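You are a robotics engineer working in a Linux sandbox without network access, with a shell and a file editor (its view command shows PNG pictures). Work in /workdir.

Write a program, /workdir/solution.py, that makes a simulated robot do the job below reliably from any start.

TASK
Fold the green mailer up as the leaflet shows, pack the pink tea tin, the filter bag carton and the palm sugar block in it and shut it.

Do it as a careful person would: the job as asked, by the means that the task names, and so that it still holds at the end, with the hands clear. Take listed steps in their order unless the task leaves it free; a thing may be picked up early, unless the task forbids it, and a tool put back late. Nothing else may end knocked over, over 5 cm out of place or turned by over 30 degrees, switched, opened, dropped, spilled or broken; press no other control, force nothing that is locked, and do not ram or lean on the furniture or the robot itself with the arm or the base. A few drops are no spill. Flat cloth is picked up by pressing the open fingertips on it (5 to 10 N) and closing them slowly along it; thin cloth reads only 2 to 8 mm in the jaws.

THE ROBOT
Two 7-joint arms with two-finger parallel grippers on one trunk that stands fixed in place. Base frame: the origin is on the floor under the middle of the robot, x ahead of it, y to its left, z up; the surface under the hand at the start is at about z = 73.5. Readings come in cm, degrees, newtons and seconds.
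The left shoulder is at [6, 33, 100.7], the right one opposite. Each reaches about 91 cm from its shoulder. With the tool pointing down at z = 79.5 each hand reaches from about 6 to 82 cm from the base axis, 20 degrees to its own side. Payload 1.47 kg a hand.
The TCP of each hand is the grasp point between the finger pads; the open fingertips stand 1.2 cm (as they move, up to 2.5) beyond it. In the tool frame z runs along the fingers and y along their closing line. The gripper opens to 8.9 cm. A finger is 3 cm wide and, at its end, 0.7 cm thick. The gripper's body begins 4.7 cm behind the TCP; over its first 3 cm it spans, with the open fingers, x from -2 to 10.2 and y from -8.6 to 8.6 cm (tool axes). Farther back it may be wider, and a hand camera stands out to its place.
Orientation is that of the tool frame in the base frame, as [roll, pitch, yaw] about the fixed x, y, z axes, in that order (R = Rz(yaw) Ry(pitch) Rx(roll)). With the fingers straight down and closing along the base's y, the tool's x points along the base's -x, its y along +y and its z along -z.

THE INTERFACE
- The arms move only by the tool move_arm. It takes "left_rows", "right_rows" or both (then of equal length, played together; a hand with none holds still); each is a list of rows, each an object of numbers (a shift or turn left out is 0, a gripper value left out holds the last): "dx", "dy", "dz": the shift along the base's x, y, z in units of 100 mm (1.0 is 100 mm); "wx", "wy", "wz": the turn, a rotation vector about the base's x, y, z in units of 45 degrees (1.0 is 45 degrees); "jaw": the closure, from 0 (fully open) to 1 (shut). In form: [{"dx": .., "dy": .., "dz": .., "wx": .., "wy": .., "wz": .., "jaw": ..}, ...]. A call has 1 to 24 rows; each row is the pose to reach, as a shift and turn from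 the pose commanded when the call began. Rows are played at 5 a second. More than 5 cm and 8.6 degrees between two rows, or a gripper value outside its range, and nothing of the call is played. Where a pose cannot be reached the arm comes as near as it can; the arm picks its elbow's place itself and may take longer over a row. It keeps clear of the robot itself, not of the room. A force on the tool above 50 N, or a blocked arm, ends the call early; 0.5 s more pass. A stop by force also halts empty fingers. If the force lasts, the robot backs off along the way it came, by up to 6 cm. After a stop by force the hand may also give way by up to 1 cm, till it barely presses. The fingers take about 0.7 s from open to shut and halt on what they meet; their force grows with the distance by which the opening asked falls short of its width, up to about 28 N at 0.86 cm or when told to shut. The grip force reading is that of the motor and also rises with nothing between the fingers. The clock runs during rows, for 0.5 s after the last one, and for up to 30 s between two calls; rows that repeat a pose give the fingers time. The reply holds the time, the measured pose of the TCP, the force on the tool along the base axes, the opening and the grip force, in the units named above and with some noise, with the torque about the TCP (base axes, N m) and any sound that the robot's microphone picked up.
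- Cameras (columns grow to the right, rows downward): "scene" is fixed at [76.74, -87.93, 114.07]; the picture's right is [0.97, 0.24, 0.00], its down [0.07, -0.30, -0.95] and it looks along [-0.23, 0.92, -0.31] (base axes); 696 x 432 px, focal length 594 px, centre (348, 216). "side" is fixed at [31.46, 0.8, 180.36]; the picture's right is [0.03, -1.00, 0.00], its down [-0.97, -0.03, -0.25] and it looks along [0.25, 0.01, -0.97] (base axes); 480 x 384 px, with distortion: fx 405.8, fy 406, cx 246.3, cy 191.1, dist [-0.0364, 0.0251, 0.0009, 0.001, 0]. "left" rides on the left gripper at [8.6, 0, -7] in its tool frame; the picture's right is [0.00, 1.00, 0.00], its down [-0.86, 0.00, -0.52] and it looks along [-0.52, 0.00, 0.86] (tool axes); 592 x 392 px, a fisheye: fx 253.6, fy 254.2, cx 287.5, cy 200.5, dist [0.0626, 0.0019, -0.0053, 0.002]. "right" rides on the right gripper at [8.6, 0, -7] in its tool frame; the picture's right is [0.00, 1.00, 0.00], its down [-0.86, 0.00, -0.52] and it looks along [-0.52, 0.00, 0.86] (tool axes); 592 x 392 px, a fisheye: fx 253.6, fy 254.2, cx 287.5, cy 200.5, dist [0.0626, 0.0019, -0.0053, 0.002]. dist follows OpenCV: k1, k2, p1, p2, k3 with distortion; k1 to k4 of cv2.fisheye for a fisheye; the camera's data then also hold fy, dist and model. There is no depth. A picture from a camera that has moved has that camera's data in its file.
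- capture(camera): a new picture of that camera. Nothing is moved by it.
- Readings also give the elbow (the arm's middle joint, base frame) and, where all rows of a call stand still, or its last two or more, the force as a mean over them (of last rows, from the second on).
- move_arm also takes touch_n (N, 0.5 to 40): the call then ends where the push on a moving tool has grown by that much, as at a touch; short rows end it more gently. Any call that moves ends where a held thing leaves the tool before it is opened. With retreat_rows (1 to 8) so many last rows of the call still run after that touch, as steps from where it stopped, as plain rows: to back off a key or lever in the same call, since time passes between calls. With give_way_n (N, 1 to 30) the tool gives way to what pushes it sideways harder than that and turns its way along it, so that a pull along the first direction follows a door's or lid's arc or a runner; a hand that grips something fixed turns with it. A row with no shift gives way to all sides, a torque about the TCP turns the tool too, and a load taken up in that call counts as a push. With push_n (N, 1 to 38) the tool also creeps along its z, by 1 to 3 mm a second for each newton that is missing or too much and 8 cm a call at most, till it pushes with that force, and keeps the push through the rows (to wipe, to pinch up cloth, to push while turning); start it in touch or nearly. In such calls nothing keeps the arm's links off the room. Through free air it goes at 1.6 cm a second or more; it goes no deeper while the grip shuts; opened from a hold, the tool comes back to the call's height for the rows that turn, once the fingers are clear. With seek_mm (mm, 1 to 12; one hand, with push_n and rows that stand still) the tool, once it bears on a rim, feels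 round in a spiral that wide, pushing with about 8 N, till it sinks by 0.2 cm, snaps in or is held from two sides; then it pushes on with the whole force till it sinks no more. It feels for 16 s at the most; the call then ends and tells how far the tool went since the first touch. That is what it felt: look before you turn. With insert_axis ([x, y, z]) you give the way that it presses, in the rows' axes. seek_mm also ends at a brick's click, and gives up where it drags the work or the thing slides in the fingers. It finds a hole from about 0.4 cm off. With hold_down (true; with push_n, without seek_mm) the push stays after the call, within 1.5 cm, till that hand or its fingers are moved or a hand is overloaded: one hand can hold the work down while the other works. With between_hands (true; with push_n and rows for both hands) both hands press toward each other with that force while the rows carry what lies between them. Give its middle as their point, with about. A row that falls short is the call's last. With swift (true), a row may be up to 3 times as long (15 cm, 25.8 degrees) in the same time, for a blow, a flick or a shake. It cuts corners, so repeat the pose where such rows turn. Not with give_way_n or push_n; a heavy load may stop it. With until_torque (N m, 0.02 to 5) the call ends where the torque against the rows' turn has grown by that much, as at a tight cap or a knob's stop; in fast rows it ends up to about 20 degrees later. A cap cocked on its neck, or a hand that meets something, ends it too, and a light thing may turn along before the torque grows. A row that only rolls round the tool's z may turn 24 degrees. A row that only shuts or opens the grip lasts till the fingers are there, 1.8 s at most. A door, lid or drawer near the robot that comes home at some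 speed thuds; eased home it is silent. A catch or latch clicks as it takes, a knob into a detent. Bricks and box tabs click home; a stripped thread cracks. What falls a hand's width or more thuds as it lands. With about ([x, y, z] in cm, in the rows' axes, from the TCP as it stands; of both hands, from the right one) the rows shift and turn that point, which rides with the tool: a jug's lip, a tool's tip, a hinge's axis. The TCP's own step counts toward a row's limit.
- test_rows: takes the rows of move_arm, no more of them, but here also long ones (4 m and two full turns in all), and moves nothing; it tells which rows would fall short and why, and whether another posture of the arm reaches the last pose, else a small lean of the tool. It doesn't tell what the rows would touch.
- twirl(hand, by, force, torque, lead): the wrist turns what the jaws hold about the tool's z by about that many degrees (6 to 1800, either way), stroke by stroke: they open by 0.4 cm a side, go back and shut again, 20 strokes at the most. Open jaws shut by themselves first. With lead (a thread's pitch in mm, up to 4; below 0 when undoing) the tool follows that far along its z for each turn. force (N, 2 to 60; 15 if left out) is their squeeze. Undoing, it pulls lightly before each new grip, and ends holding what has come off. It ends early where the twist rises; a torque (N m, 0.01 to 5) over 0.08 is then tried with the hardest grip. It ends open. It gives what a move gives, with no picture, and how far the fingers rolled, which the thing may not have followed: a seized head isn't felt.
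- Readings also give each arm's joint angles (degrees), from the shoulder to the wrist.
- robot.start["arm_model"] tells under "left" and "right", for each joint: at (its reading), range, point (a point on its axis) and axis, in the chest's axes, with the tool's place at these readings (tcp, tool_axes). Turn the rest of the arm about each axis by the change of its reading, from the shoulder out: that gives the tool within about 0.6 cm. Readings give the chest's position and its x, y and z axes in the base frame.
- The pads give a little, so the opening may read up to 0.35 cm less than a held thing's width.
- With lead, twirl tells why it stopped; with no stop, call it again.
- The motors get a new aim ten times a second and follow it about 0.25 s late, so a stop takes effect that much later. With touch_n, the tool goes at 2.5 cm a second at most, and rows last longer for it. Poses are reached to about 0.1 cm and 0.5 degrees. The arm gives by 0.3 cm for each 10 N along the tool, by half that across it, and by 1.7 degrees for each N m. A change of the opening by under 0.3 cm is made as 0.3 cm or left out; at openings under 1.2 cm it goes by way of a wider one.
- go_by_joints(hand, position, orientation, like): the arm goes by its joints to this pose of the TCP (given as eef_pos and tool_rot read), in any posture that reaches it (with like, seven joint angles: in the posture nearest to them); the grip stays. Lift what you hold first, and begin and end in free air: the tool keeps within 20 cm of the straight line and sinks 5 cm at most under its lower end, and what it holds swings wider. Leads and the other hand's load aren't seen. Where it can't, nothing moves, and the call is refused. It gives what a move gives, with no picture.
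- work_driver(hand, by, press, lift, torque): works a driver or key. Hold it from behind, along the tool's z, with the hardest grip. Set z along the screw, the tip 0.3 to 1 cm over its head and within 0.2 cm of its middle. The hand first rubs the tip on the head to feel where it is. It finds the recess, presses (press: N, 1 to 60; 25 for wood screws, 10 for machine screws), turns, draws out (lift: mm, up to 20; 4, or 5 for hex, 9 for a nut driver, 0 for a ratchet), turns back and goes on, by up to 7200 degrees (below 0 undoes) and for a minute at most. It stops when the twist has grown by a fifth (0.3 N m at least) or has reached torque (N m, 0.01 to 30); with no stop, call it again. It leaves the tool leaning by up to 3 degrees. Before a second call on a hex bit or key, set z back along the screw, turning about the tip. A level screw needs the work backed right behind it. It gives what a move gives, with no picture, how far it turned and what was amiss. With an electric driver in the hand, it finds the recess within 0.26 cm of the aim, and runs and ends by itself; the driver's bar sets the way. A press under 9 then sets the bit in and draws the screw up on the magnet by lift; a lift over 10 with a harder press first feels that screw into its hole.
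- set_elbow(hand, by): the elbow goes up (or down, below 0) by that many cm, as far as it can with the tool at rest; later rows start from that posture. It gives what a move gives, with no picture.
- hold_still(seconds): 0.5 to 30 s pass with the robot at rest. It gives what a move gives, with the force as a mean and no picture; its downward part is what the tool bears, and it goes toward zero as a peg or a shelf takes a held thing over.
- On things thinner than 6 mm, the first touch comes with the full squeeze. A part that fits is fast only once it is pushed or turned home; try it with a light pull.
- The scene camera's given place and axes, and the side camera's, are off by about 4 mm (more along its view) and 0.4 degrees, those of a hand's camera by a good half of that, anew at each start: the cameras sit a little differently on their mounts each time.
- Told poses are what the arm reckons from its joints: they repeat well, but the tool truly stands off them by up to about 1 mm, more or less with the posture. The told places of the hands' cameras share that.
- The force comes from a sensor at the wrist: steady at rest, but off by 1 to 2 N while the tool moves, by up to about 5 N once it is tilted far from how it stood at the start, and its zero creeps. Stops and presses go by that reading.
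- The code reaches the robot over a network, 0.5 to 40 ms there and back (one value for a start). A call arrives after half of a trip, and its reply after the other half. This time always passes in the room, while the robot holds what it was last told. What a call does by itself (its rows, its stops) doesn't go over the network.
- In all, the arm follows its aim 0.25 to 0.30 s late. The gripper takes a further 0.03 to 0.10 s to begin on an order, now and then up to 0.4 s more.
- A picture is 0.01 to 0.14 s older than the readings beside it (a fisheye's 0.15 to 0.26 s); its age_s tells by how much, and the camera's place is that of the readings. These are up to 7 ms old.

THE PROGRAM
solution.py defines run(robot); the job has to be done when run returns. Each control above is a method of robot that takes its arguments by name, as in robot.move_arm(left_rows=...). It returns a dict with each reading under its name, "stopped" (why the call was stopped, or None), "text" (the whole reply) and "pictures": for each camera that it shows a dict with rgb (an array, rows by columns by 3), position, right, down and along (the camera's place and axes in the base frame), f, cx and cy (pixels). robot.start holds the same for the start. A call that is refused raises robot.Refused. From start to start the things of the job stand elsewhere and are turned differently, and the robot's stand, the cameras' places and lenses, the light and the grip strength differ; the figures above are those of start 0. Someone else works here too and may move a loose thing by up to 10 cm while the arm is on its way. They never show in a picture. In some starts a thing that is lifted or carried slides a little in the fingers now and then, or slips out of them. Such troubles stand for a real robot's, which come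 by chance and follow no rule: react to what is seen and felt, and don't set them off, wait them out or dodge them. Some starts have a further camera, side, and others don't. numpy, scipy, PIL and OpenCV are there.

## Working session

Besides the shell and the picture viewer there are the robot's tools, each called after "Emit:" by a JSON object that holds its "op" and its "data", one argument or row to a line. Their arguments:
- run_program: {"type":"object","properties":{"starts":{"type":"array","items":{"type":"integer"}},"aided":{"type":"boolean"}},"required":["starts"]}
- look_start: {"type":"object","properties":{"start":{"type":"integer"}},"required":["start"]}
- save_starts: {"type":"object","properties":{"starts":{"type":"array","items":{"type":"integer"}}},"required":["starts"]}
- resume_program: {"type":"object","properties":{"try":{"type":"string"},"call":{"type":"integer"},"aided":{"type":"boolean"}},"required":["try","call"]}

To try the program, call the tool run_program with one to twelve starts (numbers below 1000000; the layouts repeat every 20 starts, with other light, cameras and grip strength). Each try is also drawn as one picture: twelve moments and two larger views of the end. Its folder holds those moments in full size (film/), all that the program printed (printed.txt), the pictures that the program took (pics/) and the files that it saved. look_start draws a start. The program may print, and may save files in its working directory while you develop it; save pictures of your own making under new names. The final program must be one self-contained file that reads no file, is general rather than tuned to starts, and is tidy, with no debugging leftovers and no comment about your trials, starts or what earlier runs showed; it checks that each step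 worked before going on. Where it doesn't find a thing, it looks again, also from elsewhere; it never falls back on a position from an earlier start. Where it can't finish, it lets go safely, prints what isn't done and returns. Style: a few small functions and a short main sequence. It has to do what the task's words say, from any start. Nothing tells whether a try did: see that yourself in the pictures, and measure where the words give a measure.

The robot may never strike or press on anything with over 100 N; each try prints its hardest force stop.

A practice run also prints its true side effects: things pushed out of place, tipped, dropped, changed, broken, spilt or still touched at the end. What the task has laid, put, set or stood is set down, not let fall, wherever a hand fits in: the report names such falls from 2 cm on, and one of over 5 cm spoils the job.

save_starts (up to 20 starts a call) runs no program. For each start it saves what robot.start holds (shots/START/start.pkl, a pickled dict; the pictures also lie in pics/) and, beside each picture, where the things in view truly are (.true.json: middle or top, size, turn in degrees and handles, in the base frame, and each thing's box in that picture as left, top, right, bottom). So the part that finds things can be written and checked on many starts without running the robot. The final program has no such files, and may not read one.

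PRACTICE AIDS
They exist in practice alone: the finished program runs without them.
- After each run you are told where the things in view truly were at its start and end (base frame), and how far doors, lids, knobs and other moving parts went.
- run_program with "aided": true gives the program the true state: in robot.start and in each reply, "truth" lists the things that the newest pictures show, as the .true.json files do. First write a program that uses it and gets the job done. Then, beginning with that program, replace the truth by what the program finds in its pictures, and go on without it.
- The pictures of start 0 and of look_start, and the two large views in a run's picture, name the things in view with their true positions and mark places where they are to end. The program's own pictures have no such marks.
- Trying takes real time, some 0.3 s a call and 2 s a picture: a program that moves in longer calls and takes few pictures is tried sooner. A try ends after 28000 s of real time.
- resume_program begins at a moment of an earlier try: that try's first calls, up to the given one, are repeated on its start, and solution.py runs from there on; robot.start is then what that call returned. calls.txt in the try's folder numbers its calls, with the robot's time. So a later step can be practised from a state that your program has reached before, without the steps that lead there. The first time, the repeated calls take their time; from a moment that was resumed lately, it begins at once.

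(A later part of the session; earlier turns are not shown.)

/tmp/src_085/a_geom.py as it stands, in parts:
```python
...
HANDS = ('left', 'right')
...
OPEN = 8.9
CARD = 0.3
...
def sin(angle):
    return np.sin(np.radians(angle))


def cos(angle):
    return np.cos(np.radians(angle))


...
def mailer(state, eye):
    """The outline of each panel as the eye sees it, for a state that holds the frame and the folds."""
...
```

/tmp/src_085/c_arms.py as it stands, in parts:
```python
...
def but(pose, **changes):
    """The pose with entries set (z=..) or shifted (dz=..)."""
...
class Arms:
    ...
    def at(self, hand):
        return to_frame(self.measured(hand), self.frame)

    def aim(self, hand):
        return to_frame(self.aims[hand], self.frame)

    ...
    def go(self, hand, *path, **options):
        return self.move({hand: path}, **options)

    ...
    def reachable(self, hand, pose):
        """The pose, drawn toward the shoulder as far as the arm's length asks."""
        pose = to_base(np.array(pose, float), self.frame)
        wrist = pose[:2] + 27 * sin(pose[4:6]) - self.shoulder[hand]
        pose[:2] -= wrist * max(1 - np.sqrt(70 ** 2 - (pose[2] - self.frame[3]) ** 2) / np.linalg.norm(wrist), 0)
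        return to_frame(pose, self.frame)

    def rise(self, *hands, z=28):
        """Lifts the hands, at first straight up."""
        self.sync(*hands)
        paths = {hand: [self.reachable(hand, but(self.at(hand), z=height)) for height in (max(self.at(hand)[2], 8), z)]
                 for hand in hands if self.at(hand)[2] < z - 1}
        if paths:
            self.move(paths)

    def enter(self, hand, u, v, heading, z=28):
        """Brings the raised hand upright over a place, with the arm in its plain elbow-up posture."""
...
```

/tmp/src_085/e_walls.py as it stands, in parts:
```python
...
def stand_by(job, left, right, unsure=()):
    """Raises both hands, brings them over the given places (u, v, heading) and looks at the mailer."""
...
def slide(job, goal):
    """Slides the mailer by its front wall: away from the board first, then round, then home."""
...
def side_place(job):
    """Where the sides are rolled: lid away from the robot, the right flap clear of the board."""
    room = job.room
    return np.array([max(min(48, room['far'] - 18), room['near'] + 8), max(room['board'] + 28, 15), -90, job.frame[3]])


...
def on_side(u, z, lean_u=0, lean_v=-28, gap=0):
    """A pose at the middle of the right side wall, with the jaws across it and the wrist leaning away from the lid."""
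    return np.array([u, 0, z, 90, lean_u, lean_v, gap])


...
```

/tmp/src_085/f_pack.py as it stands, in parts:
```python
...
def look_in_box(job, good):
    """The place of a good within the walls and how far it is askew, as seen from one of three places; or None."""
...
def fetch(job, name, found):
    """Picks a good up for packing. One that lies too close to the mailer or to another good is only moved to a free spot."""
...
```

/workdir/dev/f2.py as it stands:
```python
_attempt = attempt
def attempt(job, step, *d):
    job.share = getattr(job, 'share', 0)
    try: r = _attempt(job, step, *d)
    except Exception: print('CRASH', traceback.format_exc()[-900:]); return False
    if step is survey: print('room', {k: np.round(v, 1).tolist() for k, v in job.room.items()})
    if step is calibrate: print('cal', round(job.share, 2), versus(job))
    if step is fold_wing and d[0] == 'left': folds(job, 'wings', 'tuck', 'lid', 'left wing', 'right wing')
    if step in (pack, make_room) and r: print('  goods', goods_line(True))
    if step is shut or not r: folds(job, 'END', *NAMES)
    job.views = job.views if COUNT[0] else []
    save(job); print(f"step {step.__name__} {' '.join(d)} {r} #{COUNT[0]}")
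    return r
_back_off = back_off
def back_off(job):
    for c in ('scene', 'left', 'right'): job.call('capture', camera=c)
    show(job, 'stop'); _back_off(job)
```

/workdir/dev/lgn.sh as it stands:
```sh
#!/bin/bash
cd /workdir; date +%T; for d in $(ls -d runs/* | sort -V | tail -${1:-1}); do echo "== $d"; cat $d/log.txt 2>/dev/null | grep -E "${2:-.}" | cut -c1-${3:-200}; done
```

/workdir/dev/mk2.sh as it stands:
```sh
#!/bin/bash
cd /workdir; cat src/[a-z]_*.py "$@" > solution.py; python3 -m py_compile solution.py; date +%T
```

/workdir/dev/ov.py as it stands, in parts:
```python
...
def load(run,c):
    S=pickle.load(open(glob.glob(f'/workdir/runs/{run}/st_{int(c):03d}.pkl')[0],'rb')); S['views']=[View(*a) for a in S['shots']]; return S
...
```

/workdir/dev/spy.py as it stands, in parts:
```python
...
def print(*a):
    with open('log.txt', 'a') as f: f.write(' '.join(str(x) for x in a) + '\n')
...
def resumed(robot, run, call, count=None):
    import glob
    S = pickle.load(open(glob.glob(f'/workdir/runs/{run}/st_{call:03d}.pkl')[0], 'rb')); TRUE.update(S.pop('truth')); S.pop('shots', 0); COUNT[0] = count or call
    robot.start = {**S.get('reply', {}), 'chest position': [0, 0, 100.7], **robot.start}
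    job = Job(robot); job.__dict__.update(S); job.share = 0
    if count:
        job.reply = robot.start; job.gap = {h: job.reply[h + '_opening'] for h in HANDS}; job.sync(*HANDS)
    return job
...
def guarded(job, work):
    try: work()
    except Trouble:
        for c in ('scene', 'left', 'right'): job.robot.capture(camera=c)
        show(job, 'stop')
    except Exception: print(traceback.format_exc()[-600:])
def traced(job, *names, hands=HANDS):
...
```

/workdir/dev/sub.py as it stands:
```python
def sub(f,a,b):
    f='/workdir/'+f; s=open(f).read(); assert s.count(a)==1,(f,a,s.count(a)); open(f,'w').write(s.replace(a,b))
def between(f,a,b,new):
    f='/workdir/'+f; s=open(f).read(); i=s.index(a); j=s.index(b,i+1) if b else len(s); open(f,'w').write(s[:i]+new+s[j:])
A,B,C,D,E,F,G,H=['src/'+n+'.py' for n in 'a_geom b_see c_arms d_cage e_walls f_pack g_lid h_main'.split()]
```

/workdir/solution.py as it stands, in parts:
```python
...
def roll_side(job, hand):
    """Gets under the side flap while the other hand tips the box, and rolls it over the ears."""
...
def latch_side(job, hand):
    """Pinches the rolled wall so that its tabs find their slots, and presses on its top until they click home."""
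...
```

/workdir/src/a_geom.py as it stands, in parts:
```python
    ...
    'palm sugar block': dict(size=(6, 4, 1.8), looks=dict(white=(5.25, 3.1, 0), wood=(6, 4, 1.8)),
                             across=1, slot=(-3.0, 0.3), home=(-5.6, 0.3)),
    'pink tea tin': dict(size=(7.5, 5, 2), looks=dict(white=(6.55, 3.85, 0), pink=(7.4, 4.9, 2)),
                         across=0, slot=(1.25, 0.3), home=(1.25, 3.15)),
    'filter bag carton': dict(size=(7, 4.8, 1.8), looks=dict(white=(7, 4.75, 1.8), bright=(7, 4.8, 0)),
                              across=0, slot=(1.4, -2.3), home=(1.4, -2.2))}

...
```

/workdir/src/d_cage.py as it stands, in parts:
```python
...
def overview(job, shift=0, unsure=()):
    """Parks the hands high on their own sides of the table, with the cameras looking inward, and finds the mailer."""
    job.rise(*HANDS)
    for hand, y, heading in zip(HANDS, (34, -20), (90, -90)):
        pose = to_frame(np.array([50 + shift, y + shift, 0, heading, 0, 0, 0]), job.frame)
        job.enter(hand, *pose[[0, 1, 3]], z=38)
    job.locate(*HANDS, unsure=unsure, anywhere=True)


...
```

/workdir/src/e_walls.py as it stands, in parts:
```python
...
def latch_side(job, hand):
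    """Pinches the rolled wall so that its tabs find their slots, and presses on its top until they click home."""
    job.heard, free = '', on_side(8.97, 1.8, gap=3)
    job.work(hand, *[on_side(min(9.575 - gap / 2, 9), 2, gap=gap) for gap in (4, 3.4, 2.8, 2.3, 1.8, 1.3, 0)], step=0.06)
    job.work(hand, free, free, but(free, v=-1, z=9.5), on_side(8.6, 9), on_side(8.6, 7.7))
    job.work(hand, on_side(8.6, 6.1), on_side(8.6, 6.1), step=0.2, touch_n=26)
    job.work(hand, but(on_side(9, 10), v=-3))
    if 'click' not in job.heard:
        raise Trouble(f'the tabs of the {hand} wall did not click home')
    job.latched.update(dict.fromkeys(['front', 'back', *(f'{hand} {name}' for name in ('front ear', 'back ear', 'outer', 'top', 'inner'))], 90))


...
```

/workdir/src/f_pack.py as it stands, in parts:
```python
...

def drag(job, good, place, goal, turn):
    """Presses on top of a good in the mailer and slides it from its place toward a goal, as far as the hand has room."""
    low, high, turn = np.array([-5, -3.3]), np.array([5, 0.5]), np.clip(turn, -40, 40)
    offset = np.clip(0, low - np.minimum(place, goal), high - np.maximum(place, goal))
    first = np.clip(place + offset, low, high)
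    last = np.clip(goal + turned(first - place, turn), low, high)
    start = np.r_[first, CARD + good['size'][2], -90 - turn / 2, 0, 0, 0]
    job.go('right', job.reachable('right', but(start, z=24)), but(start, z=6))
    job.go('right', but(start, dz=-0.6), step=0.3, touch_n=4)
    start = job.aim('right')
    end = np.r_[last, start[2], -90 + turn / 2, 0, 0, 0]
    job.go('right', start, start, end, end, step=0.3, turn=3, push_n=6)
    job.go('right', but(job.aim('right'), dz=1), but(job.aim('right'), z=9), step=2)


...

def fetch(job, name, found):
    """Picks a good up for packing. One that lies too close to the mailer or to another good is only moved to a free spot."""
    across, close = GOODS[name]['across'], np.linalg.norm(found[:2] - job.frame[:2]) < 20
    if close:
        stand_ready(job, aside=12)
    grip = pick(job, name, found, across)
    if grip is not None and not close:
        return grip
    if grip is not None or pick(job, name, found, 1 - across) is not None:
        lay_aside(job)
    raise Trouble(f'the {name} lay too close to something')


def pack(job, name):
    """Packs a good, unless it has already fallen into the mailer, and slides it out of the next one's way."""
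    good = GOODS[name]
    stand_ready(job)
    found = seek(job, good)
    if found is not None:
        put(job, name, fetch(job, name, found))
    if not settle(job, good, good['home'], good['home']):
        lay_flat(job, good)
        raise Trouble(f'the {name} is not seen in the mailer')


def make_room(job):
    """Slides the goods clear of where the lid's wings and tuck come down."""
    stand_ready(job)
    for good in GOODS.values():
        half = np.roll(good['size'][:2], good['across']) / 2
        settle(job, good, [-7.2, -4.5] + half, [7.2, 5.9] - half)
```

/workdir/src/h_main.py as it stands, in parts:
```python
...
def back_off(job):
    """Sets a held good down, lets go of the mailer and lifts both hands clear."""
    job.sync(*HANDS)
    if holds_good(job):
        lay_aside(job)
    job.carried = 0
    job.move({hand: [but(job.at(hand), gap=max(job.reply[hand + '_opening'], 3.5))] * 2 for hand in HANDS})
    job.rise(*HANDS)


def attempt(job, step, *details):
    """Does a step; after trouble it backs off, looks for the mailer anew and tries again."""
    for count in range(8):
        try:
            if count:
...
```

View /tmp/m.png

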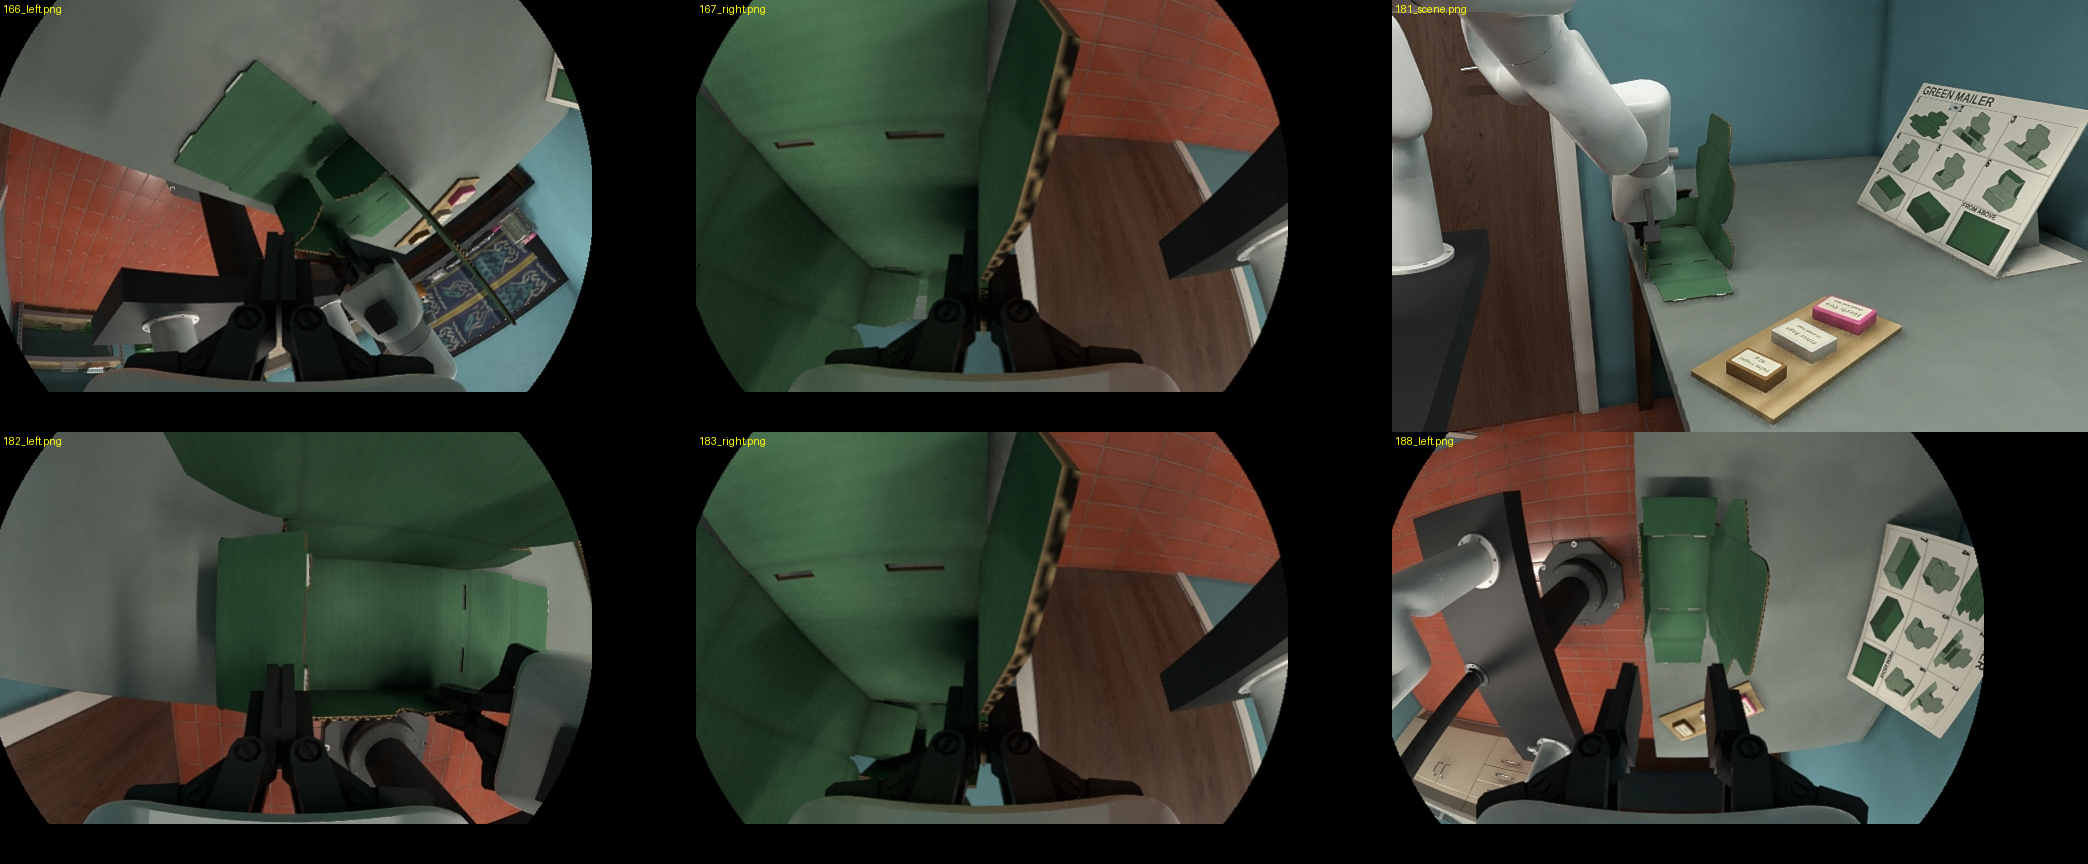

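```bash
cd /workdir && cat > dev/f3.py <<'E'
def run(robot):
    job = resumed(robot, '085_start86', 138)
    traced(job, 'back', 'front', 'left outer', 'left top', 'left inner', 'left back ear', 'left front ear')
    def work():
        roll_side(job, 'left'); latch_side(job, 'left')
    guarded(job, work)
E
dev/mk2.sh dev/spy.py dev/f2.py dev/f3.py; grep -n "job.work(hand\|job.move({hand: \[over\|job.move({hand: \[lifting" solution.py | cut -c1-110
```

```text
21:05:42
837:    job.work(hand, *way_in[:3])
838:    job.work(hand, *way_in[3:], step=2.5)
840:    job.work(hand, *way_out, step=2)
846:    job.work(hand, [19, 0, 12, 90, 45, 0, 0], but(arc[0], du=7), *arc, but(arc[-1], du=7), [21, 0, 12, 45,
859:    job.move({hand: [over, beside], other(hand): [held, but(held, u=u - 9.3 * side, z=z, dlean_u=-7.5 * si
861:    job.move({hand: [lifting], other(hand): [held]}, turn=3)
862:    job.work(hand, *[on_side(*point) for point in ROLL_OVER], step=1.5)
863:    job.work(hand, *[on_side(u, z, gap=gap) for u, z, gap in ROLL_ASTRIDE], step=0.6)
865:    if not job.work(hand, *[on_side(u, z, gap=gap) for u, z, gap in ROLL_DOWN], step=0.7, touch_n=25):
872:    job.work(hand, *[on_side(min(9.575 - gap / 2, 9), 2, gap=gap) for gap in (4, 3.4, 2.8, 2.3, 1.8, 1.3, 
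873:    job.work(hand, free, free, but(free, v=-1, z=9.5), on_side(8.6, 9), on_side(8.6, 7.7))
874:    job.work(hand, on_side(8.6, 6.1), on_side(8.6, 6.1), step=0.2, touch_n=26)
875:    job.work(hand, but(on_side(9, 10), v=-3))
1147:    job.work(hand, but(at(0, 2.5), du=6, dz=3), at(0, 2.5), *map(at, range(0, 151, 10)), at(156), at(161)
1149:    job.work(hand, *map(at, (140, 125, 110, 95, 80)), but(at(80), du=5, dz=2))
```

Emit:
{"op": "resume_program", "data": {
  "try": "085_start86",
  "call": 138,
  "aided": true
}}

```text
start 86: the program ran to its end; ended at 270 s after 47 calls; force stops 0; side effects: mailer front is still touched; picture: runs/086_start86/film.png
truly, at the start (base frame, cm): green mailer middle [64.3, 13.6, 73.6], turned 10.0 degrees; pink tea tin middle [67.3, -7.5, 75.4], turned 124.0 degrees; green mailer inside top [64.2, 14.0, 73.8], turned 10.0 degrees; filter bag carton middle [59.5, -12.0, 75.3], turned 115.0 degrees; palm sugar block middle [51.7, -16.5, 75.3], turned 123.0 degrees; green mailer left inner wall middle [45.2, 10.2, 73.6], turned to 0.0 degrees (shut 90.0, open 0.0); green mailer left wall top middle [48.6, 10.8, 73.6], turned to 0.0 degrees (shut 90.0, open 0.0); green mailer left back ear middle [51.3, 20.4, 73.6], turned to 0.0 degrees (shut 90.0, open 0.0); green mailer left outer wall middle [52.0, 11.4, 73.6], turned to -0.0 degrees (shut 90.0, open 0.0); green mailer left lid wing middle [50.8, 29.5, 73.6], turned to 0.0 degrees (shut 90.0, open 0.0); green mailer left front ear middle [54.5, 2.8, 73.6], turned to -0.0 degrees (shut 90.0, open 0.0); green mailer back wall middle [62.7, 22.6, 73.6], turned to -0.0 degrees (shut 90.0, open 0.0); green mailer lid middle [61.1, 31.3, 73.6],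 turned to -0.0 degrees (shut 90.0, open 0.0); order board middle [59.5, -12.0, 73.9], turned 120.0 degrees; green mailer front wall middle [65.9, 4.8, 73.6], turned to 0.0 degrees (shut 90.0, open 0.0); green mailer tuck flap middle [59.6, 39.7, 73.6], turned to -0.0 degrees (shut 90.0, open 0.0)
truly, at the end (base frame, cm): green mailer middle [50.2, 28.6, 73.7], turned -90.0 degrees; pink tea tin middle [67.3, -7.5, 75.4], turned 124.0 degrees; green mailer inside top [50.6, 28.6, 73.8], turned -90.0 degrees; filter bag carton middle [59.5, -12.0, 75.3], turned 115.0 degrees; palm sugar block middle [51.7, -16.5, 75.3], turned 123.0 degrees; green mailer front wall middle [44.3, 28.6, 76.8], turned to 89.8 degrees (shut 90.0, open 0.0); green mailer left inner wall middle [50.3, 39.0, 80.3], turned to 64.9 degrees (shut 90.0, open 0.0); green mailer right front ear middle [43.7, 17.1, 76.7], turned to -12.2 degrees (shut 90.0, open 0.0); green mailer left front ear middle [47.0, 37.7, 76.7], turned to 86.6 degrees (shut 90.0, open 0.0); green mailer left wall top middle [50.3, 41.9, 78.9], turned to 42.8 degrees (shut 90.0, open 0.0); green mailer left outer wall middle [50.3, 39.9, 76.1], turned to 50.4 degrees (shut 90.0, open 0.0); green mailer right outer wall middle [50.1, 16.1, 73.7], turned to 0.6 degrees (shut 90.0, open 0.0); green mailer left back ear middle [54.1, 37.7, 77.0], turned to 87.2 degrees (shut 90.0, open 0.0); green mailer left lid wing middle [58.0, 39.0, 85.6], turned to 1.0 degrees (shut 90.0, open 0.0); green mailer back wall middle [56.6, 28.5, 76.8], turned to 81.5 degrees (shut 90.0, open 0.0); green mailer right wall top middle [50.1, 12.6, 73.7], turned to 0.3 degrees (shut 90.0, open 0.0)
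truly, parts that move: green mailer left inner wall turns from 90 (shut) to 0 (open) degrees: 0 at the start, 0 to 110.8 on the way, 64.9 at the end; green mailer left wall top turns from 90 (shut) to 0 (open) degrees: 0 at the start, -0.5 to 80 on the way, 42.8 at the end; green mailer left back ear turns from 90 (shut) to 0 (open) degrees: 0 at the start, -28.5 to 152.4 on the way, 87.2 at the end; green mailer left outer wall turns from 90 (shut) to 0 (open) degrees: -0 at the start, -0.5 to 90.4 on the way, 50.4 at the end; green mailer left lid wing turns from 90 (shut) to 0 (open) degrees: 0 at the start, 0 to 1.1 on the way, 1 at the end; green mailer left front ear turns from 90 (shut) to 0 (open) degrees: -0 at the start, -27.9 to 150.3 on the way, 86.6 at the end; green mailer back wall turns from 90 (shut) to 0 (open) degrees: -0 at the start, -0 to 148.4 on the way, 81.5 at the end; green mailer lid turns from 90 (shut) to 0 (open) degrees: -0 at the start, -0.1 to 11.2 on the way, 0.2 at the end
```

```bash
cd /workdir && dev/lgn.sh 1 . 230
```

```text
21:08:52
== runs/086_start86
#142 236s L1345 L[-24.94,0.03,1.42] F[0,1,1] o0.0 R[4.21,-5.96,3.89] F[-1,-0,2] o0.3 back=83.0 front=90.7 LO=0.1 LT=-0.3 LI=0.3 LFE=86.6
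#146 237s L860 L[-21.71,-0.01,1.46] F[-1,1,0] o0.0 R[4.29,-5.93,3.85] F[-0,-0,2] o0.3 back=83.0 front=90.8 LO=1.9 LT=0.8 LI=0.7 LBE=87.5 LFE=86.6
#150 238s L1345 L[-21.18,-0.00,2.63] F[-2,1,0] o0.0 R[3.80,-5.94,3.18] F[3,-1,2] o0.3 back=82.6 front=89.9 LO=14.6 LT=9.2 LI=8.3 LBE=87.5 LFE=86.5
#154 242s L452 L[-4.85,-0.04,8.39] F[-2,0,2] o0.0 R[3.89,-5.88,3.18] F[2,-0,2] o0.3 back=81.4 front=89.8 LO=90.4 LT=56.9 LI=21.7 LBE=90.8 LFE=90.0
#158 245s L452 L[-7.96,0.04,7.13] F[0,-0,1] o7.0 R[3.72,-5.93,3.18] F[-1,0,2] o0.3 back=81.7 front=89.8 LO=86.3 LT=80.0 LI=17.9 LBE=88.8 LFE=89.3
#162 248s L452 L[-7.42,-0.07,1.76] F[2,-0,-1] o4.3 R[3.69,-5.94,3.18] F[-2,1,2] o0.3 back=82.5 front=89.8 LO=88.3 LT=78.1 LI=69.6 LBE=89.2 LFE=89.4
#167 264s L1304 L[-8.91,-0.07,2.04] F[1,-1,1] o0.9 R[3.70,-5.95,3.17] F[-2,1,0] o0.3 back=82.8 front=89.8 LO=90.0 LT=69.3 LI=110.8 LBE=89.6 LFE=89.6
#170 264s L452 L[-8.91,-0.07,2.04] F[1,-1,1] o0.9 R[3.70,-5.95,3.17] F[-2,1,0] o0.3 back=82.8 front=89.8 LO=90.0 LT=69.3 LI=110.8 LBE=89.6 LFE=89.6
#174 267s L452 L[-8.62,0.01,7.77] F[-0,0,1] o0.0 R[3.74,-5.95,3.17] F[0,-1,0] o0.3 back=81.8 front=89.8 LO=50.8 LT=45.9 LI=69.7 LBE=87.6 LFE=86.7
#178 269s L452 L[-8.70,-0.00,7.56] F[-0,-0,3] o0.0 R[3.74,-5.95,3.18] F[-0,-0,0] o0.3 back=82.1 front=89.8 LO=50.2 LT=42.6 LI=74.9 LBE=86.6 LFE=86.6
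#182 270s L452 L[-8.92,-3.01,9.83] F[-0,0,0] o0.0 R[3.75,-5.92,3.18] F[-0,-0,-0] o0.3 back=81.5 front=89.7 LO=50.4 LT=42.8 LI=64.9 LBE=87.2 LFE=86.6
   TROUBLE 182 the tabs of the left wall did not click home < latch_side:877 guarded:1296
#182 270s stop L[-8.92,-3.01,9.83] F[-0.3,0.3,0.3] R[3.75,-5.92,3.18] F[-0.4,-0.4,-0.4]
```

```bash
cd /workdir && cat > dev/f3.py <<'E'
def latch_side(job, hand):
    job.heard, free = '', on_side(8.97, 1.8, gap=3)
    job.work(hand, *[on_side(min(9.575 - gap / 2, 9), 2, gap=gap) for gap in (4, 3.4, 2.8, 2.3, 1.8, 1.3, 0)], step=0.06)
    for z in (1.8, 1.6, 1.4, 1.2):
        if not job.work(hand, on_side(9, z), on_side(9, z), step=0.1, touch_n=30): break
    job.work(hand, free, free)
    job.work(hand, but(free, v=-1, z=9.5), on_side(8.6, 9), on_side(8.6, 7.7))
    job.work(hand, on_side(8.6, 6.1), on_side(8.6, 6.1), step=0.2, touch_n=26)
    job.work(hand, but(on_side(9, 10), v=-3))
def run(robot):
    job = resumed(robot, '085_start86', 138)
    def work():
        roll_side(job, 'left')
        traced(job, 'back', 'front', 'left outer', 'left top', 'left inner', 'left back ear', 'left front ear')
        latch_side(job, 'left')
    guarded(job, work)
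E
dev/mk2.sh dev/spy.py dev/f2.py dev/f3.py
```

```text
21:09:25
```

Emit:
{"op": "resume_program", "data": {
  "try": "085_start86",
  "call": 138,
  "aided": true
}}

```text
start 86: the program ran to its end; ended at 273 s after 43 calls; force stops 0; side effects: mailer front is still touched; picture: runs/087_start86/film.png
truly, at the start (base frame, cm): green mailer middle [64.3, 13.6, 73.6], turned 10.0 degrees; pink tea tin middle [67.3, -7.5, 75.4], turned 124.0 degrees; green mailer inside top [64.2, 14.0, 73.8], turned 10.0 degrees; filter bag carton middle [59.5, -12.0, 75.3], turned 115.0 degrees; palm sugar block middle [51.7, -16.5, 75.3], turned 123.0 degrees; green mailer left inner wall middle [45.2, 10.2, 73.6], turned to 0.0 degrees (shut 90.0, open 0.0); green mailer left wall top middle [48.6, 10.8, 73.6], turned to 0.0 degrees (shut 90.0, open 0.0); green mailer left back ear middle [51.3, 20.4, 73.6], turned to 0.0 degrees (shut 90.0, open 0.0); green mailer left outer wall middle [52.0, 11.4, 73.6], turned to -0.0 degrees (shut 90.0, open 0.0); green mailer left lid wing middle [50.8, 29.5, 73.6], turned to 0.0 degrees (shut 90.0, open 0.0); green mailer left front ear middle [54.5, 2.8, 73.6], turned to -0.0 degrees (shut 90.0, open 0.0); green mailer back wall middle [62.7, 22.6, 73.6], turned to -0.0 degrees (shut 90.0, open 0.0); green mailer lid middle [61.1, 31.3, 73.6], turned to -0.0 degrees (shut 90.0, open 0.0); order board middle [59.5, -12.0, 73.9], turned 120.0 degrees; green mailer front wall middle [65.9, 4.8, 73.6], turned to 0.0 degrees (shut 90.0, open 0.0); green mailer tuck flap middle [59.6, 39.7, 73.6], turned to -0.0 degrees (shut 90.0, open 0.0)
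truly, at the end (base frame, cm): green mailer middle [50.2, 28.6, 73.7], turned -90.0 degrees; pink tea tin middle [67.3, -7.5, 75.4], turned 124.0 degrees; green mailer inside top [50.6, 28.6, 73.8], turned -90.0 degrees; filter bag carton middle [59.5, -12.0, 75.3], turned 115.0 degrees; palm sugar block middle [51.7, -16.5, 75.3], turned 123.0 degrees; green mailer front wall middle [44.3, 28.6, 76.8], turned to 90.0 degrees (shut 90.0, open 0.0); green mailer left wall top middle [50.3, 37.6, 79.9], turned to 93.8 degrees (shut 90.0, open 0.0); green mailer right front ear middle [43.7, 17.1, 76.7], turned to -12.1 degrees (shut 90.0, open 0.0); green mailer left front ear middle [47.0, 37.6, 76.7], turned to 89.5 degrees (shut 90.0, open 0.0); green mailer left outer wall middle [50.3, 38.0, 76.8], turned to 89.6 degrees (shut 90.0, open 0.0); green mailer left inner wall middle [50.3, 37.2, 76.8], turned to 85.6 degrees (shut 90.0, open 0.0); green mailer left lid wing middle [56.5, 39.1, 85.8], turned to 1.0 degrees (shut 90.0, open 0.0); green mailer right outer wall middle [50.2, 16.1, 73.7], turned to 0.5 degrees (shut 90.0, open 0.0); green mailer left back ear middle [53.7, 37.6, 76.8], turned to 89.5 degrees (shut 90.0, open 0.0); green mailer back wall middle [56.3, 28.6, 76.8], turned to 87.9 degrees (shut 90.0, open 0.0); green mailer right wall top middle [50.2, 12.6, 73.7], turned to 0.2 degrees (shut 90.0, open 0.0)
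truly, parts that move: green mailer left inner wall turns from 90 (shut) to 0 (open) degrees: 0 at the start, 0 to 109.9 on the way, 85.6 at the end; green mailer left wall top turns from 90 (shut) to 0 (open) degrees: 0 at the start, -0.3 to 93.8 on the way, 93.8 at the end; green mailer left back ear turns from 90 (shut) to 0 (open) degrees: 0 at the start, 0 to 90.4 on the way, 89.5 at the end; green mailer left outer wall turns from 90 (shut) to 0 (open) degrees: -0 at the start, -0 to 90.4 on the way, 89.6 at the end; green mailer left lid wing turns from 90 (shut) to 0 (open) degrees: 0 at the start, 0 to 1.1 on the way, 1 at the end; green mailer left front ear turns from 90 (shut) to 0 (open) degrees: -0 at the start, -0 to 90 on the way, 89.5 at the end; green mailer back wall turns from 90 (shut) to 0 (open) degrees: -0 at the start, -0 to 87.9 on the way, 87.9 at the end; green mailer lid turns from 90 (shut) to 0 (open) degrees: -0 at the start, -0 to 0.6 on the way, 0.4 at the end
```

```bash
cd /workdir && dev/lgn.sh 1 . 230
```

```text
21:10:34
== runs/087_start86
#149 262s L452 L[-8.93,-0.03,2.11] F[1,-2,4] o0.9 R[3.75,-5.84,3.16] F[-1,0,2] o0.3 back=84.2 front=90.0 LO=90.0 LT=70.2 LI=109.9 LBE=89.6 LFE=89.6
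#153 263s L452 L[-8.93,-0.03,2.11] F[2,-4,10] o0.9 R[3.75,-5.84,3.16] F[-1,2,2] o0.3 back=84.2 front=90.0 LO=90.0 LT=70.4 LI=109.7 LBE=89.6 LFE=89.6
#157 264s L452 L[-8.94,-0.03,2.10] F[1,-5,14] o0.9 R[3.75,-5.85,3.15] F[-1,2,2] o0.3 back=84.2 front=89.9 LO=90.0 LT=70.7 LI=109.4 LBE=89.6 LFE=89.6
#161 265s L452 L[-8.93,-0.02,2.09] F[0,-5,16] o0.9 R[3.75,-5.86,3.15] F[-1,2,2] o0.3 back=84.2 front=89.8 LO=89.9 LT=71.4 LI=108.7 LBE=89.6 LFE=89.6
#165 266s L452 L[-8.93,-0.04,2.05] F[1,-6,19] o0.9 R[3.75,-5.87,3.15] F[-2,2,1] o0.3 back=84.2 front=89.8 LO=89.8 LT=75.1 LI=105.2 LBE=89.5 LFE=89.6
#169 268s L452 L[-8.95,-0.00,1.88] F[0,0,0] o2.7 R[3.73,-5.93,3.15] F[-1,-1,5] o0.3 back=84.2 front=90.1 LO=89.7 LT=76.6 LI=102.6 LBE=89.5 LFE=89.5
#173 270s L452 L[-8.58,0.00,7.79] F[0,0,0] o0.0 R[3.75,-5.88,3.15] F[-0,-0,3] o0.3 back=84.1 front=90.0 LO=89.7 LT=76.6 LI=102.6 LBE=89.5 LFE=89.5
   ! 174 move_arm heard: click, click
#177 272s L452 L[-8.57,-0.00,7.25] F[1,-1,4] o0.0 R[3.76,-5.92,3.15] F[-1,-1,1] o0.3 back=87.9 front=90.0 LO=89.6 LT=93.8 LI=85.6 LBE=89.5 LFE=89.5
#181 273s L452 L[-9.05,-2.94,9.89] F[-0,0,-0] o0.0 R[3.76,-5.89,3.15] F[-0,-0,0] o0.3 back=87.9 front=90.0 LO=89.6 LT=93.8 LI=85.6 LBE=89.5 LFE=89.5
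```

```bash
cd /workdir && python3 - <<'E'
exec(open('dev/sub.py').read())
between(E, '    """Pinches the rolled wall', '    job.work(hand, free, free', '''    """Pinches the rolled wall and draws it down so that its tabs find their slots, then presses on its top until they click home."""
    job.heard, free = '', on_side(8.97, 1.8, gap=3)
    job.work(hand, *[on_side(min(9.575 - gap / 2, 9), 2, gap=gap) for gap in (4, 3.4, 2.8, 2.3, 1.8, 1.3, 0)], step=0.06)
    job.work(hand, on_side(9, 0.5), on_side(9, 0.5), step=0.1, touch_n=24)
''')
sub(D, "[50 + shift, y + shift,", "[50 + abs(shift), y + shift,")
E
python3 - <<'E'
import pickle,glob,re,numpy as np
def turned(p,a):
    a=np.radians(a); return np.array(p)[:2]@[[np.cos(a),np.sin(a)],[-np.sin(a),np.cos(a)]]
for d in sorted(glob.glob('/workdir/runs/085_*')):
    L=open(d+'/log.txt').read(); out=[]
    for c,n in re.findall(r'#(\d+) \d+s look_in_box.*\n#\d+ good (\w+)',L):
        T=pickle.load(open(f'{d}/st_{int(c):03d}.pkl','rb'))['truth']; m=T['green mailer']; g=[v for k,v in T.items() if k.startswith(n)][0]
        p=turned(np.subtract(g['centre'][:2],m['centre'][:2]),-m['yaw'])
        out.append(f"{n[:2]}{p[0]:.1f},{p[1]:.1f}@{m['centre'][0]:.1f},{m['centre'][1]:.1f}")
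    print(d[-2:],*out)
E
grep -h "stand_by.*lid=\| shut .*lid=" runs/085_start8[1-3]/log.txt | cut -c1-120
```

```text
81 pa-3.0,0.3@48.1,17.7 pa-3.7,0.3@48.3,18.3 pa-4.4,0.5@48.5,18.8 pa-4.7,0.4@48.7,19.1 pi1.2,0.4@48.8,19.3 pi1.2,3.2@48.9,19.3 fi1.3,-2.1@48.9,19.3 pa-5.4,0.7@48.9,19.3 pi1.2,3.2@48.9,19.3 fi1.3,-2.1@48.9,19.3
82 pa-3.0,0.3@47.4,18.3 pa-4.8,0.5@47.5,18.6 pa-5.1,0.5@47.7,18.9 pa-5.1,0.4@48.0,19.2 pi1.4,0.4@48.1,19.4 pi1.3,3.2@48.2,19.4 fi1.5,-2.2@48.3,19.4 pa-5.6,0.4@48.3,19.4 pi1.3,3.2@48.3,19.4 fi1.5,-2.2@48.3,19.4 fi1.5,-2.0@48.3,19.4
83 pa-3.0,0.4@48.1,15.2 pa-4.9,0.2@48.3,15.5 pa-5.2,0.4@48.5,15.7 pa-5.2,0.3@48.6,15.9 pi1.3,0.4@48.6,16.0 pi1.2,3.1@48.8,15.9 fi1.4,-2.1@48.8,15.9 fi1.4,-2.0@48.9,16.0 pa-5.8,0.8@48.9,16.0 pa-5.4,0.8@49.1,16.0 pi1.2,3.2@49.1,16.0 fi1.4,-2.0@49.1,16.0 fi1.5,-2.1@49.3,16.0 fi1.6,-2.0@49.4,16.1 fi1.6,-1.9@49.4,16.1
84 pa-2.9,0.3@48.0,19.4 pa-3.9,0.4@48.2,20.0
85 pa-2.9,0.1@47.9,16.0 pa-4.3,0.4@48.0,16.5 pa-5.0,0.6@48.1,16.8 pa-5.0,0.5@48.3,17.0 pi1.3,0.3@48.7,17.3 pi1.2,3.1@48.8,17.3 fi1.4,-2.4@48.8,17.3 pa-5.3,0.5@48.8,17.3 pi1.2,3.1@48.8,17.3 fi1.4,-2.4@48.8,17.3 fi1.4,-2.3@48.9,17.3 fi1.5,-2.2@49.0,17.4
86
87 pa-2.8,0.1@47.8,18.1 pa-5.0,0.5@47.9,18.3 pa-5.2,0.6@48.0,18.4 pa-5.3,0.5@48.1,18.6 pi1.3,0.3@48.1,18.6 pi1.1,3.0@48.2,18.5 pi1.0,3.2@48.3,18.5 fi1.5,-2.4@48.4,18.6 fi1.6,-2.5@48.5,18.7 fi1.6,-2.4@48.6,18.8 fi1.5,-2.3@48.8,18.9 pa-5.8,0.8@48.9,19.1 pa-5.2,0.6@49.0,19.1 pi1.0,3.2@49.0,19.1 fi1.5,-2.2@49.0,19.1 fi1.6,-2.1@49.1,19.2 fi1.6,-2.1@49.2,19.2 fi1.7,-2.0@49.2,19.3
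88 pa-3.0,0.4@48.1,15.1 pa-5.3,0.4@48.2,15.3 pi1.3,0.3@48.2,15.3 pi1.0,3.2@48.3,15.2 fi1.3,-2.3@48.3,15.2 fi1.3,-2.3@48.4,15.3 fi1.4,-2.3@48.5,15.4 fi1.4,-2.3@48.6,15.4 pa-5.8,0.6@48.7,15.5 pa-5.1,0.5@48.8,15.6 pi1.0,3.1@48.8,15.6 fi1.4,-2.3@48.8,15.6 fi1.4,-2.2@48.9,15.6 fi1.4,-2.1@48.9,15.7 fi1.4,-2.0@49.0,15.7
89 pa-3.1,0.5@50.3,16.4 pa-4.5,0.5@50.5,17.0 pa-5.0,0.6@50.7,17.5 pa-5.0,0.5@50.9,17.7 pi1.3,0.6@51.1,18.0 pi1.1,3.2@51.3,18.0 pi1.3,3.1@51.6,18.0 pi1.5,3.2@51.8,18.1 fi1.5,-2.1@51.8,18.1 fi1.5,-2.1@51.9,18.2 fi1.6,-2.1@52.1,18.4 pa-5.8,0.6@50.3,16.4 pa-5.2,0.5@50.3,16.4 pi1.5,3.1@50.3,16.4 fi1.5,-2.1@50.3,16.4
90 pa-2.9,0.4@48.0,19.1 pa-4.4,0.4@48.2,19.4 pa-4.6,0.3@48.4,19.7 pa-4.6,0.3@48.6,20.1 pa-5.0,0.3@48.8,20.4 pa-3.6,0.3@48.8,20.4 pa-4.0,0.2@48.9,20.4 pa-3.6,0.4@48.9,20.6 pa-3.2,0.2@49.0,20.7
91 pa-3.1,0.3@50.5,16.7 pa-4.5,0.4@50.6,17.2 pa-4.6,0.4@50.7,17.6 pa-5.0,0.3@50.8,17.8 pi1.0,0.3@50.9,17.9 pi1.0,3.2@51.0,17.9 fi1.4,-2.2@51.0,17.9 pa-5.6,0.6@51.0,17.9 pa-5.1,0.5@51.0,17.9 pi1.0,3.3@51.0,17.9 fi1.3,-2.1@51.0,17.9 fi1.4,-2.0@51.1,18.0
92 pa-3.0,0.5@48.2,20.2 pa-4.6,0.3@48.3,20.5 pa-5.1,0.4@48.4,20.6 pa-5.0,0.2@48.4,20.6 pa-5.3,0.4@48.4,20.6 pi1.3,0.4@48.5,20.7 pi1.1,3.2@48.6,20.6 fi1.4,-2.1@48.6,20.6 pa-5.7,0.5@48.6,20.6 pi1.1,3.2@48.6,20.6 fi1.4,-2.1@48.6,20.6 fi1.5,-2.0@48.7,20.7 fi1.4,-2.0@48.8,20.7
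#382 653s stand_by [49.1,19.4,-91.1] q0.90 err[-0.01,0.08 0.9] lid=-4/-3.4
#401 684s stand_by [49.0,19.4,-91.8] q0.84 err[0.10,-0.19 0.2] lid=90/91.0
#403 687s shut [49.1,19.6,-92.2] q0.87 err[-0.12,-0.13 -0.2] lid=94/91.0
#392 680s stand_by [47.9,19.6,-91.8] q0.90 err[-0.05,0.03 0.2] lid=-3/-2.7
#411 712s stand_by [48.0,19.7,-91.9] q0.86 err[0.12,-0.23 0.1] lid=93/90.5
#413 715s shut [48.1,19.7,-92.4] q0.87 err[0.09,-0.13 -0.4] lid=94/90.5
#452 753s stand_by [49.6,15.9,-91.5] q0.87 err[0.07,0.10 -0.5] lid=-3/-3.0
#471 785s stand_by [49.8,16.1,-91.8] q0.86 err[0.05,-0.10 0.2] lid=90/90.8
#473 788s shut [49.8,16.2,-92.5] q0.87 err[-0.10,-0.11 -0.5] lid=94/90.8
```

```bash
cd /workdir && sed -n '/^def put/,/^def stand_ready/p' /tmp/src_072/f_pack.py; grep -n "GOODS = " -A7 /tmp/src_072/a_geom.py
```

```text
def put(job, name, grip):
    """Carries the good over the side wall and sets it down in its place."""
    good = GOODS[name]
    down = but(grip, du=good['slot'][0], dv=good['slot'][1], dz=CARD)
    for path in ([but(job.aim('right'), u=28, v=-3), but(down, u=28, v=-3, z=6), but(down, u=20, v=-3, z=OVER_WALL)],
                 [but(down, v=-1, z=OVER_WALL), but(down, z=8)]):
        job.go('right', *path, step=3)
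        job.confirm(*HANDS)
        if not holds_good(job):
            raise Trouble(f'the {name} has slipped from the fingers')
    job.go('right', but(down, z=6.5), step=1)
    if lower(job, down) > 3.3:
        raise Trouble(f'something is in the way of the {name}')
    release(job)


def nudge(job, good):
    """Pushes a good on toward the wall, where the hand could not have set it."""
    way = np.sign(np.subtract(good['home'], good['slot']))
    behind = way * (good['size'][1] / 2 + np.array([0.95, 1.55]))
    start, end = (np.r_[middle - behind, 1.45, -90, 0, 0, 4 * abs(way[1])] for middle in (good['slot'] - 0.75 * way, good['home']))
    job.go('right', but(job.aim('right'), z=max(job.aim('right')[2], 9)), but(start, z=9), but(start, z=5), step=3)
    if job.go('right', start, step=0.5, touch_n=4):
        job.go('right', end, end, np.r_[end[:2] - 0.3 * way, 2.3, end[3:]], step=0.5)
    job.go('right', but(start, z=10))


def stand_ready(job, aside=0):
19:GOODS = {
20-    'palm sugar block': dict(size=(6, 4, 1.8), looks=dict(white=(5.25, 3.1, 0), wood=(6, 4, 1.8)),
21-                             across=1, off=0, slot=(-3.0, 0.3), home=(-5.55, 0.3)),
22-    'pink tea tin': dict(size=(7.5, 5, 2), looks=dict(white=(6.55, 3.85, 0), pink=(7.4, 4.9, 2)),
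23-                         across=0, off=1.5, slot=(1.4, 1.8), home=(1.4, 3.1)),
24-    'filter bag carton': dict(size=(7, 4.8, 1.8), looks=dict(white=(7, 4.75, 1.8), bright=(7, 4.8, 0)),
25-                              across=0, off=0, slot=(1.4, -2.3), home=(1.4, -2.3))}
26-
```

```bash
cd /workdir && python3 - <<'E'
exec(open('dev/sub.py').read())
between(F, 'def drag(job', 'def fetch(', '''def push(job, good, place, goal):
    """Pushes a good in the mailer to the left with the closed fingers; returns whether there was room for them beside it."""
    start, end = (np.array([u + good['size'][good['across']] / 2 + 0.95, np.clip(place[1], -3.3, 0.5), 1.45, -90, 0, 0, 0]) for u in (place[0] + 1, goal[0]))
    job.go('right', job.reachable('right', but(start, z=24)), but(start, z=5))
    free = job.go('right', start, step=0.5, touch_n=4)
    if free:
        job.go('right', end, end, but(end, du=0.3, z=2.3), step=0.5)
    job.go('right', but(job.aim('right'), z=9))
    return free


def drag(job, good, place, goal, turn):
    """Presses on top of a good in the mailer and slides it from its place toward a goal, as far as the hand has room."""
    low, high, turn = np.array([-5, -3.3]), np.array([5, 0.5]), np.clip(turn, -40, 40)
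    offset = np.clip(0, low - np.minimum(place, goal), high - np.maximum(place, goal))
    first = np.clip(place + offset, low, high)
    last = np.clip(goal + turned(first - place, turn), low, high)
    start = np.r_[first, CARD + good['size'][2], -90 - turn / 2, -1.6 * min(first[0], last[0], 0), 0, 0]
    job.go('right', job.reachable('right', but(start, z=24)), but(start, z=6))
    job.go('right', but(start, dz=-0.6), step=0.3, touch_n=4)
    start = job.aim('right')
    end = but(start, u=last[0], v=last[1], dheading=turn)
    job.go('right', start, start, end, end, step=0.3, turn=3, push_n=6)
    job.go('right', but(job.aim('right'), dz=1), but(job.aim('right'), z=9), step=2)


def settle(job, good, low, high):
    """Slides a good until it lies square, with its middle between two points; returns whether it is seen in the mailer."""
    for _ in range(4):
        seen = look_in_box(job, good)
        if seen is None:
            return False
        (place, skew), goal = seen, np.clip(seen[0], low, high)
        if np.abs(goal - place).max() + abs(skew) / 20 < 0.4:
            break
        if not (goal[0] + 1.2 < place[0] < 0 and push(job, good, place, goal)):
            drag(job, good, place, goal, -skew)
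    return True


def stand_ready(job, aside=0):
    """Slides the mailer to where the right hand reaches into it, or aside of that, and has the left camera watch it."""
    place = side_place(job)
    slide(job, np.r_[place[0], min(place[1], max(65 - place[0], job.room['board'] + 12)) + aside, place[2:]])
    stand_by(job, (-18, -2, 180), (2, 4, -90))
    job.go('left', [-17, -2, 24, 180, -20, 0, OPEN])


''')
sub(F, "settle(job, good, good['home'], good['home'])", "settle(job, good, *good['home'])")
sub(F, "[-7.2, -4.5] + half", "[-7.2, -4.6] + half")
sub(A, "home=(-5.6, 0.3)", "home=((-5.7, -0.5), (-5.5, 1.2))")
sub(A, "home=(1.25, 3.15)", "home=((0.9, 3.15), (2.5, 3.5))")
sub(A, "home=(1.4, -2.2)", "home=((0.7, -3), (2.5, -1.5))")
sub(H, """    job.rise(*HANDS)

""", """    try:
        job.rise(*HANDS)
    except Trouble:
        for hand in HANDS:
            job.enter(hand, *job.at(hand)[[0, 1, 3]])

""")
E
grep -h "^room" runs/085_*/log.txt | cut -c1-150; sed -n '/step crease_tuck/,/TROUBLE/p' runs/085_start91/log.txt | cut -c1-170
```

```text
room {'near': 27.5, 'far': 74.0, 'board': -10.0, 'middle': [54.0, -23.1], 'spare': [40.5, -34.0]}
room {'near': 32.0, 'far': 83.0, 'board': -9.5, 'middle': [56.9, -20.8], 'spare': [41.5, -31.0]}
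room {'near': 22.0, 'far': 70.5, 'board': -20.5, 'middle': [63.0, -30.0], 'spare': [43.0, -16.0]}
room {'near': 28.0, 'far': 75.5, 'board': -4.5, 'middle': [44.1, -11.3], 'spare': [51.0, -26.0]}
room {'near': 32.0, 'far': 86.5, 'board': -12.0, 'middle': [67.1, -26.1], 'spare': [50.0, -20.0]}
room {'near': 42.5, 'far': 96.5, 'board': 0.5, 'middle': [59.6, -12.3], 'spare': [64.5, -27.5]}
room {'near': 27.5, 'far': 81.0, 'board': -10.0, 'middle': [52.0, -18.7], 'spare': [53.5, -35.0]}
room {'near': 32.0, 'far': 82.5, 'board': -17.5, 'middle': [57.7, -25.2], 'spare': [52.5, -9.0]}
room {'near': 42.5, 'far': 93.5, 'board': -7.0, 'middle': [65.8, -20.6], 'spare': [50.5, -20.0]}
room {'near': 22.5, 'far': 73.5, 'board': 3.0, 'middle': [58.4, -12.5], 'spare': [40.0, -16.5]}
room {'near': 42.5, 'far': 96.5, 'board': -4.5, 'middle': [57.1, -18.0], 'spare': [5.0, -21.0]}
room {'near': 22.5, 'far': 79.0, 'board': -8.0, 'middle': [59.7, -22.2], 'spare': [44.0, -20.0]}
step crease_tuck  True #412
#417 725s stand_by [51.3,18.1,-90.8] q0.87 err[-0.07,0.09 -0.8]
#420 727s confirm [51.3,18.1,-90.6] q0.96 err[-0.13,0.13 -0.6]
#423 730s steady [51.1,18.0,-90.6] q0.88 err[-0.02,-0.12 0.4]
step fold_wing right True #428
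#433 754s stand_by [51.2,18.1,-91.0] q0.85 err[-0.07,-0.02 0.0]
#436 756s confirm [51.3,18.0,-90.9] q0.90 err[-0.04,0.11 0.1]
#439 760s steady [51.1,18.0,-90.7] q0.86 err[0.03,-0.15 -0.7]
   TROUBLE 440 out of reach, : row 8 (row 8: the arm is stretched; short by 0.4 cm and 1.0 degrees) < fold_wing:1147
```

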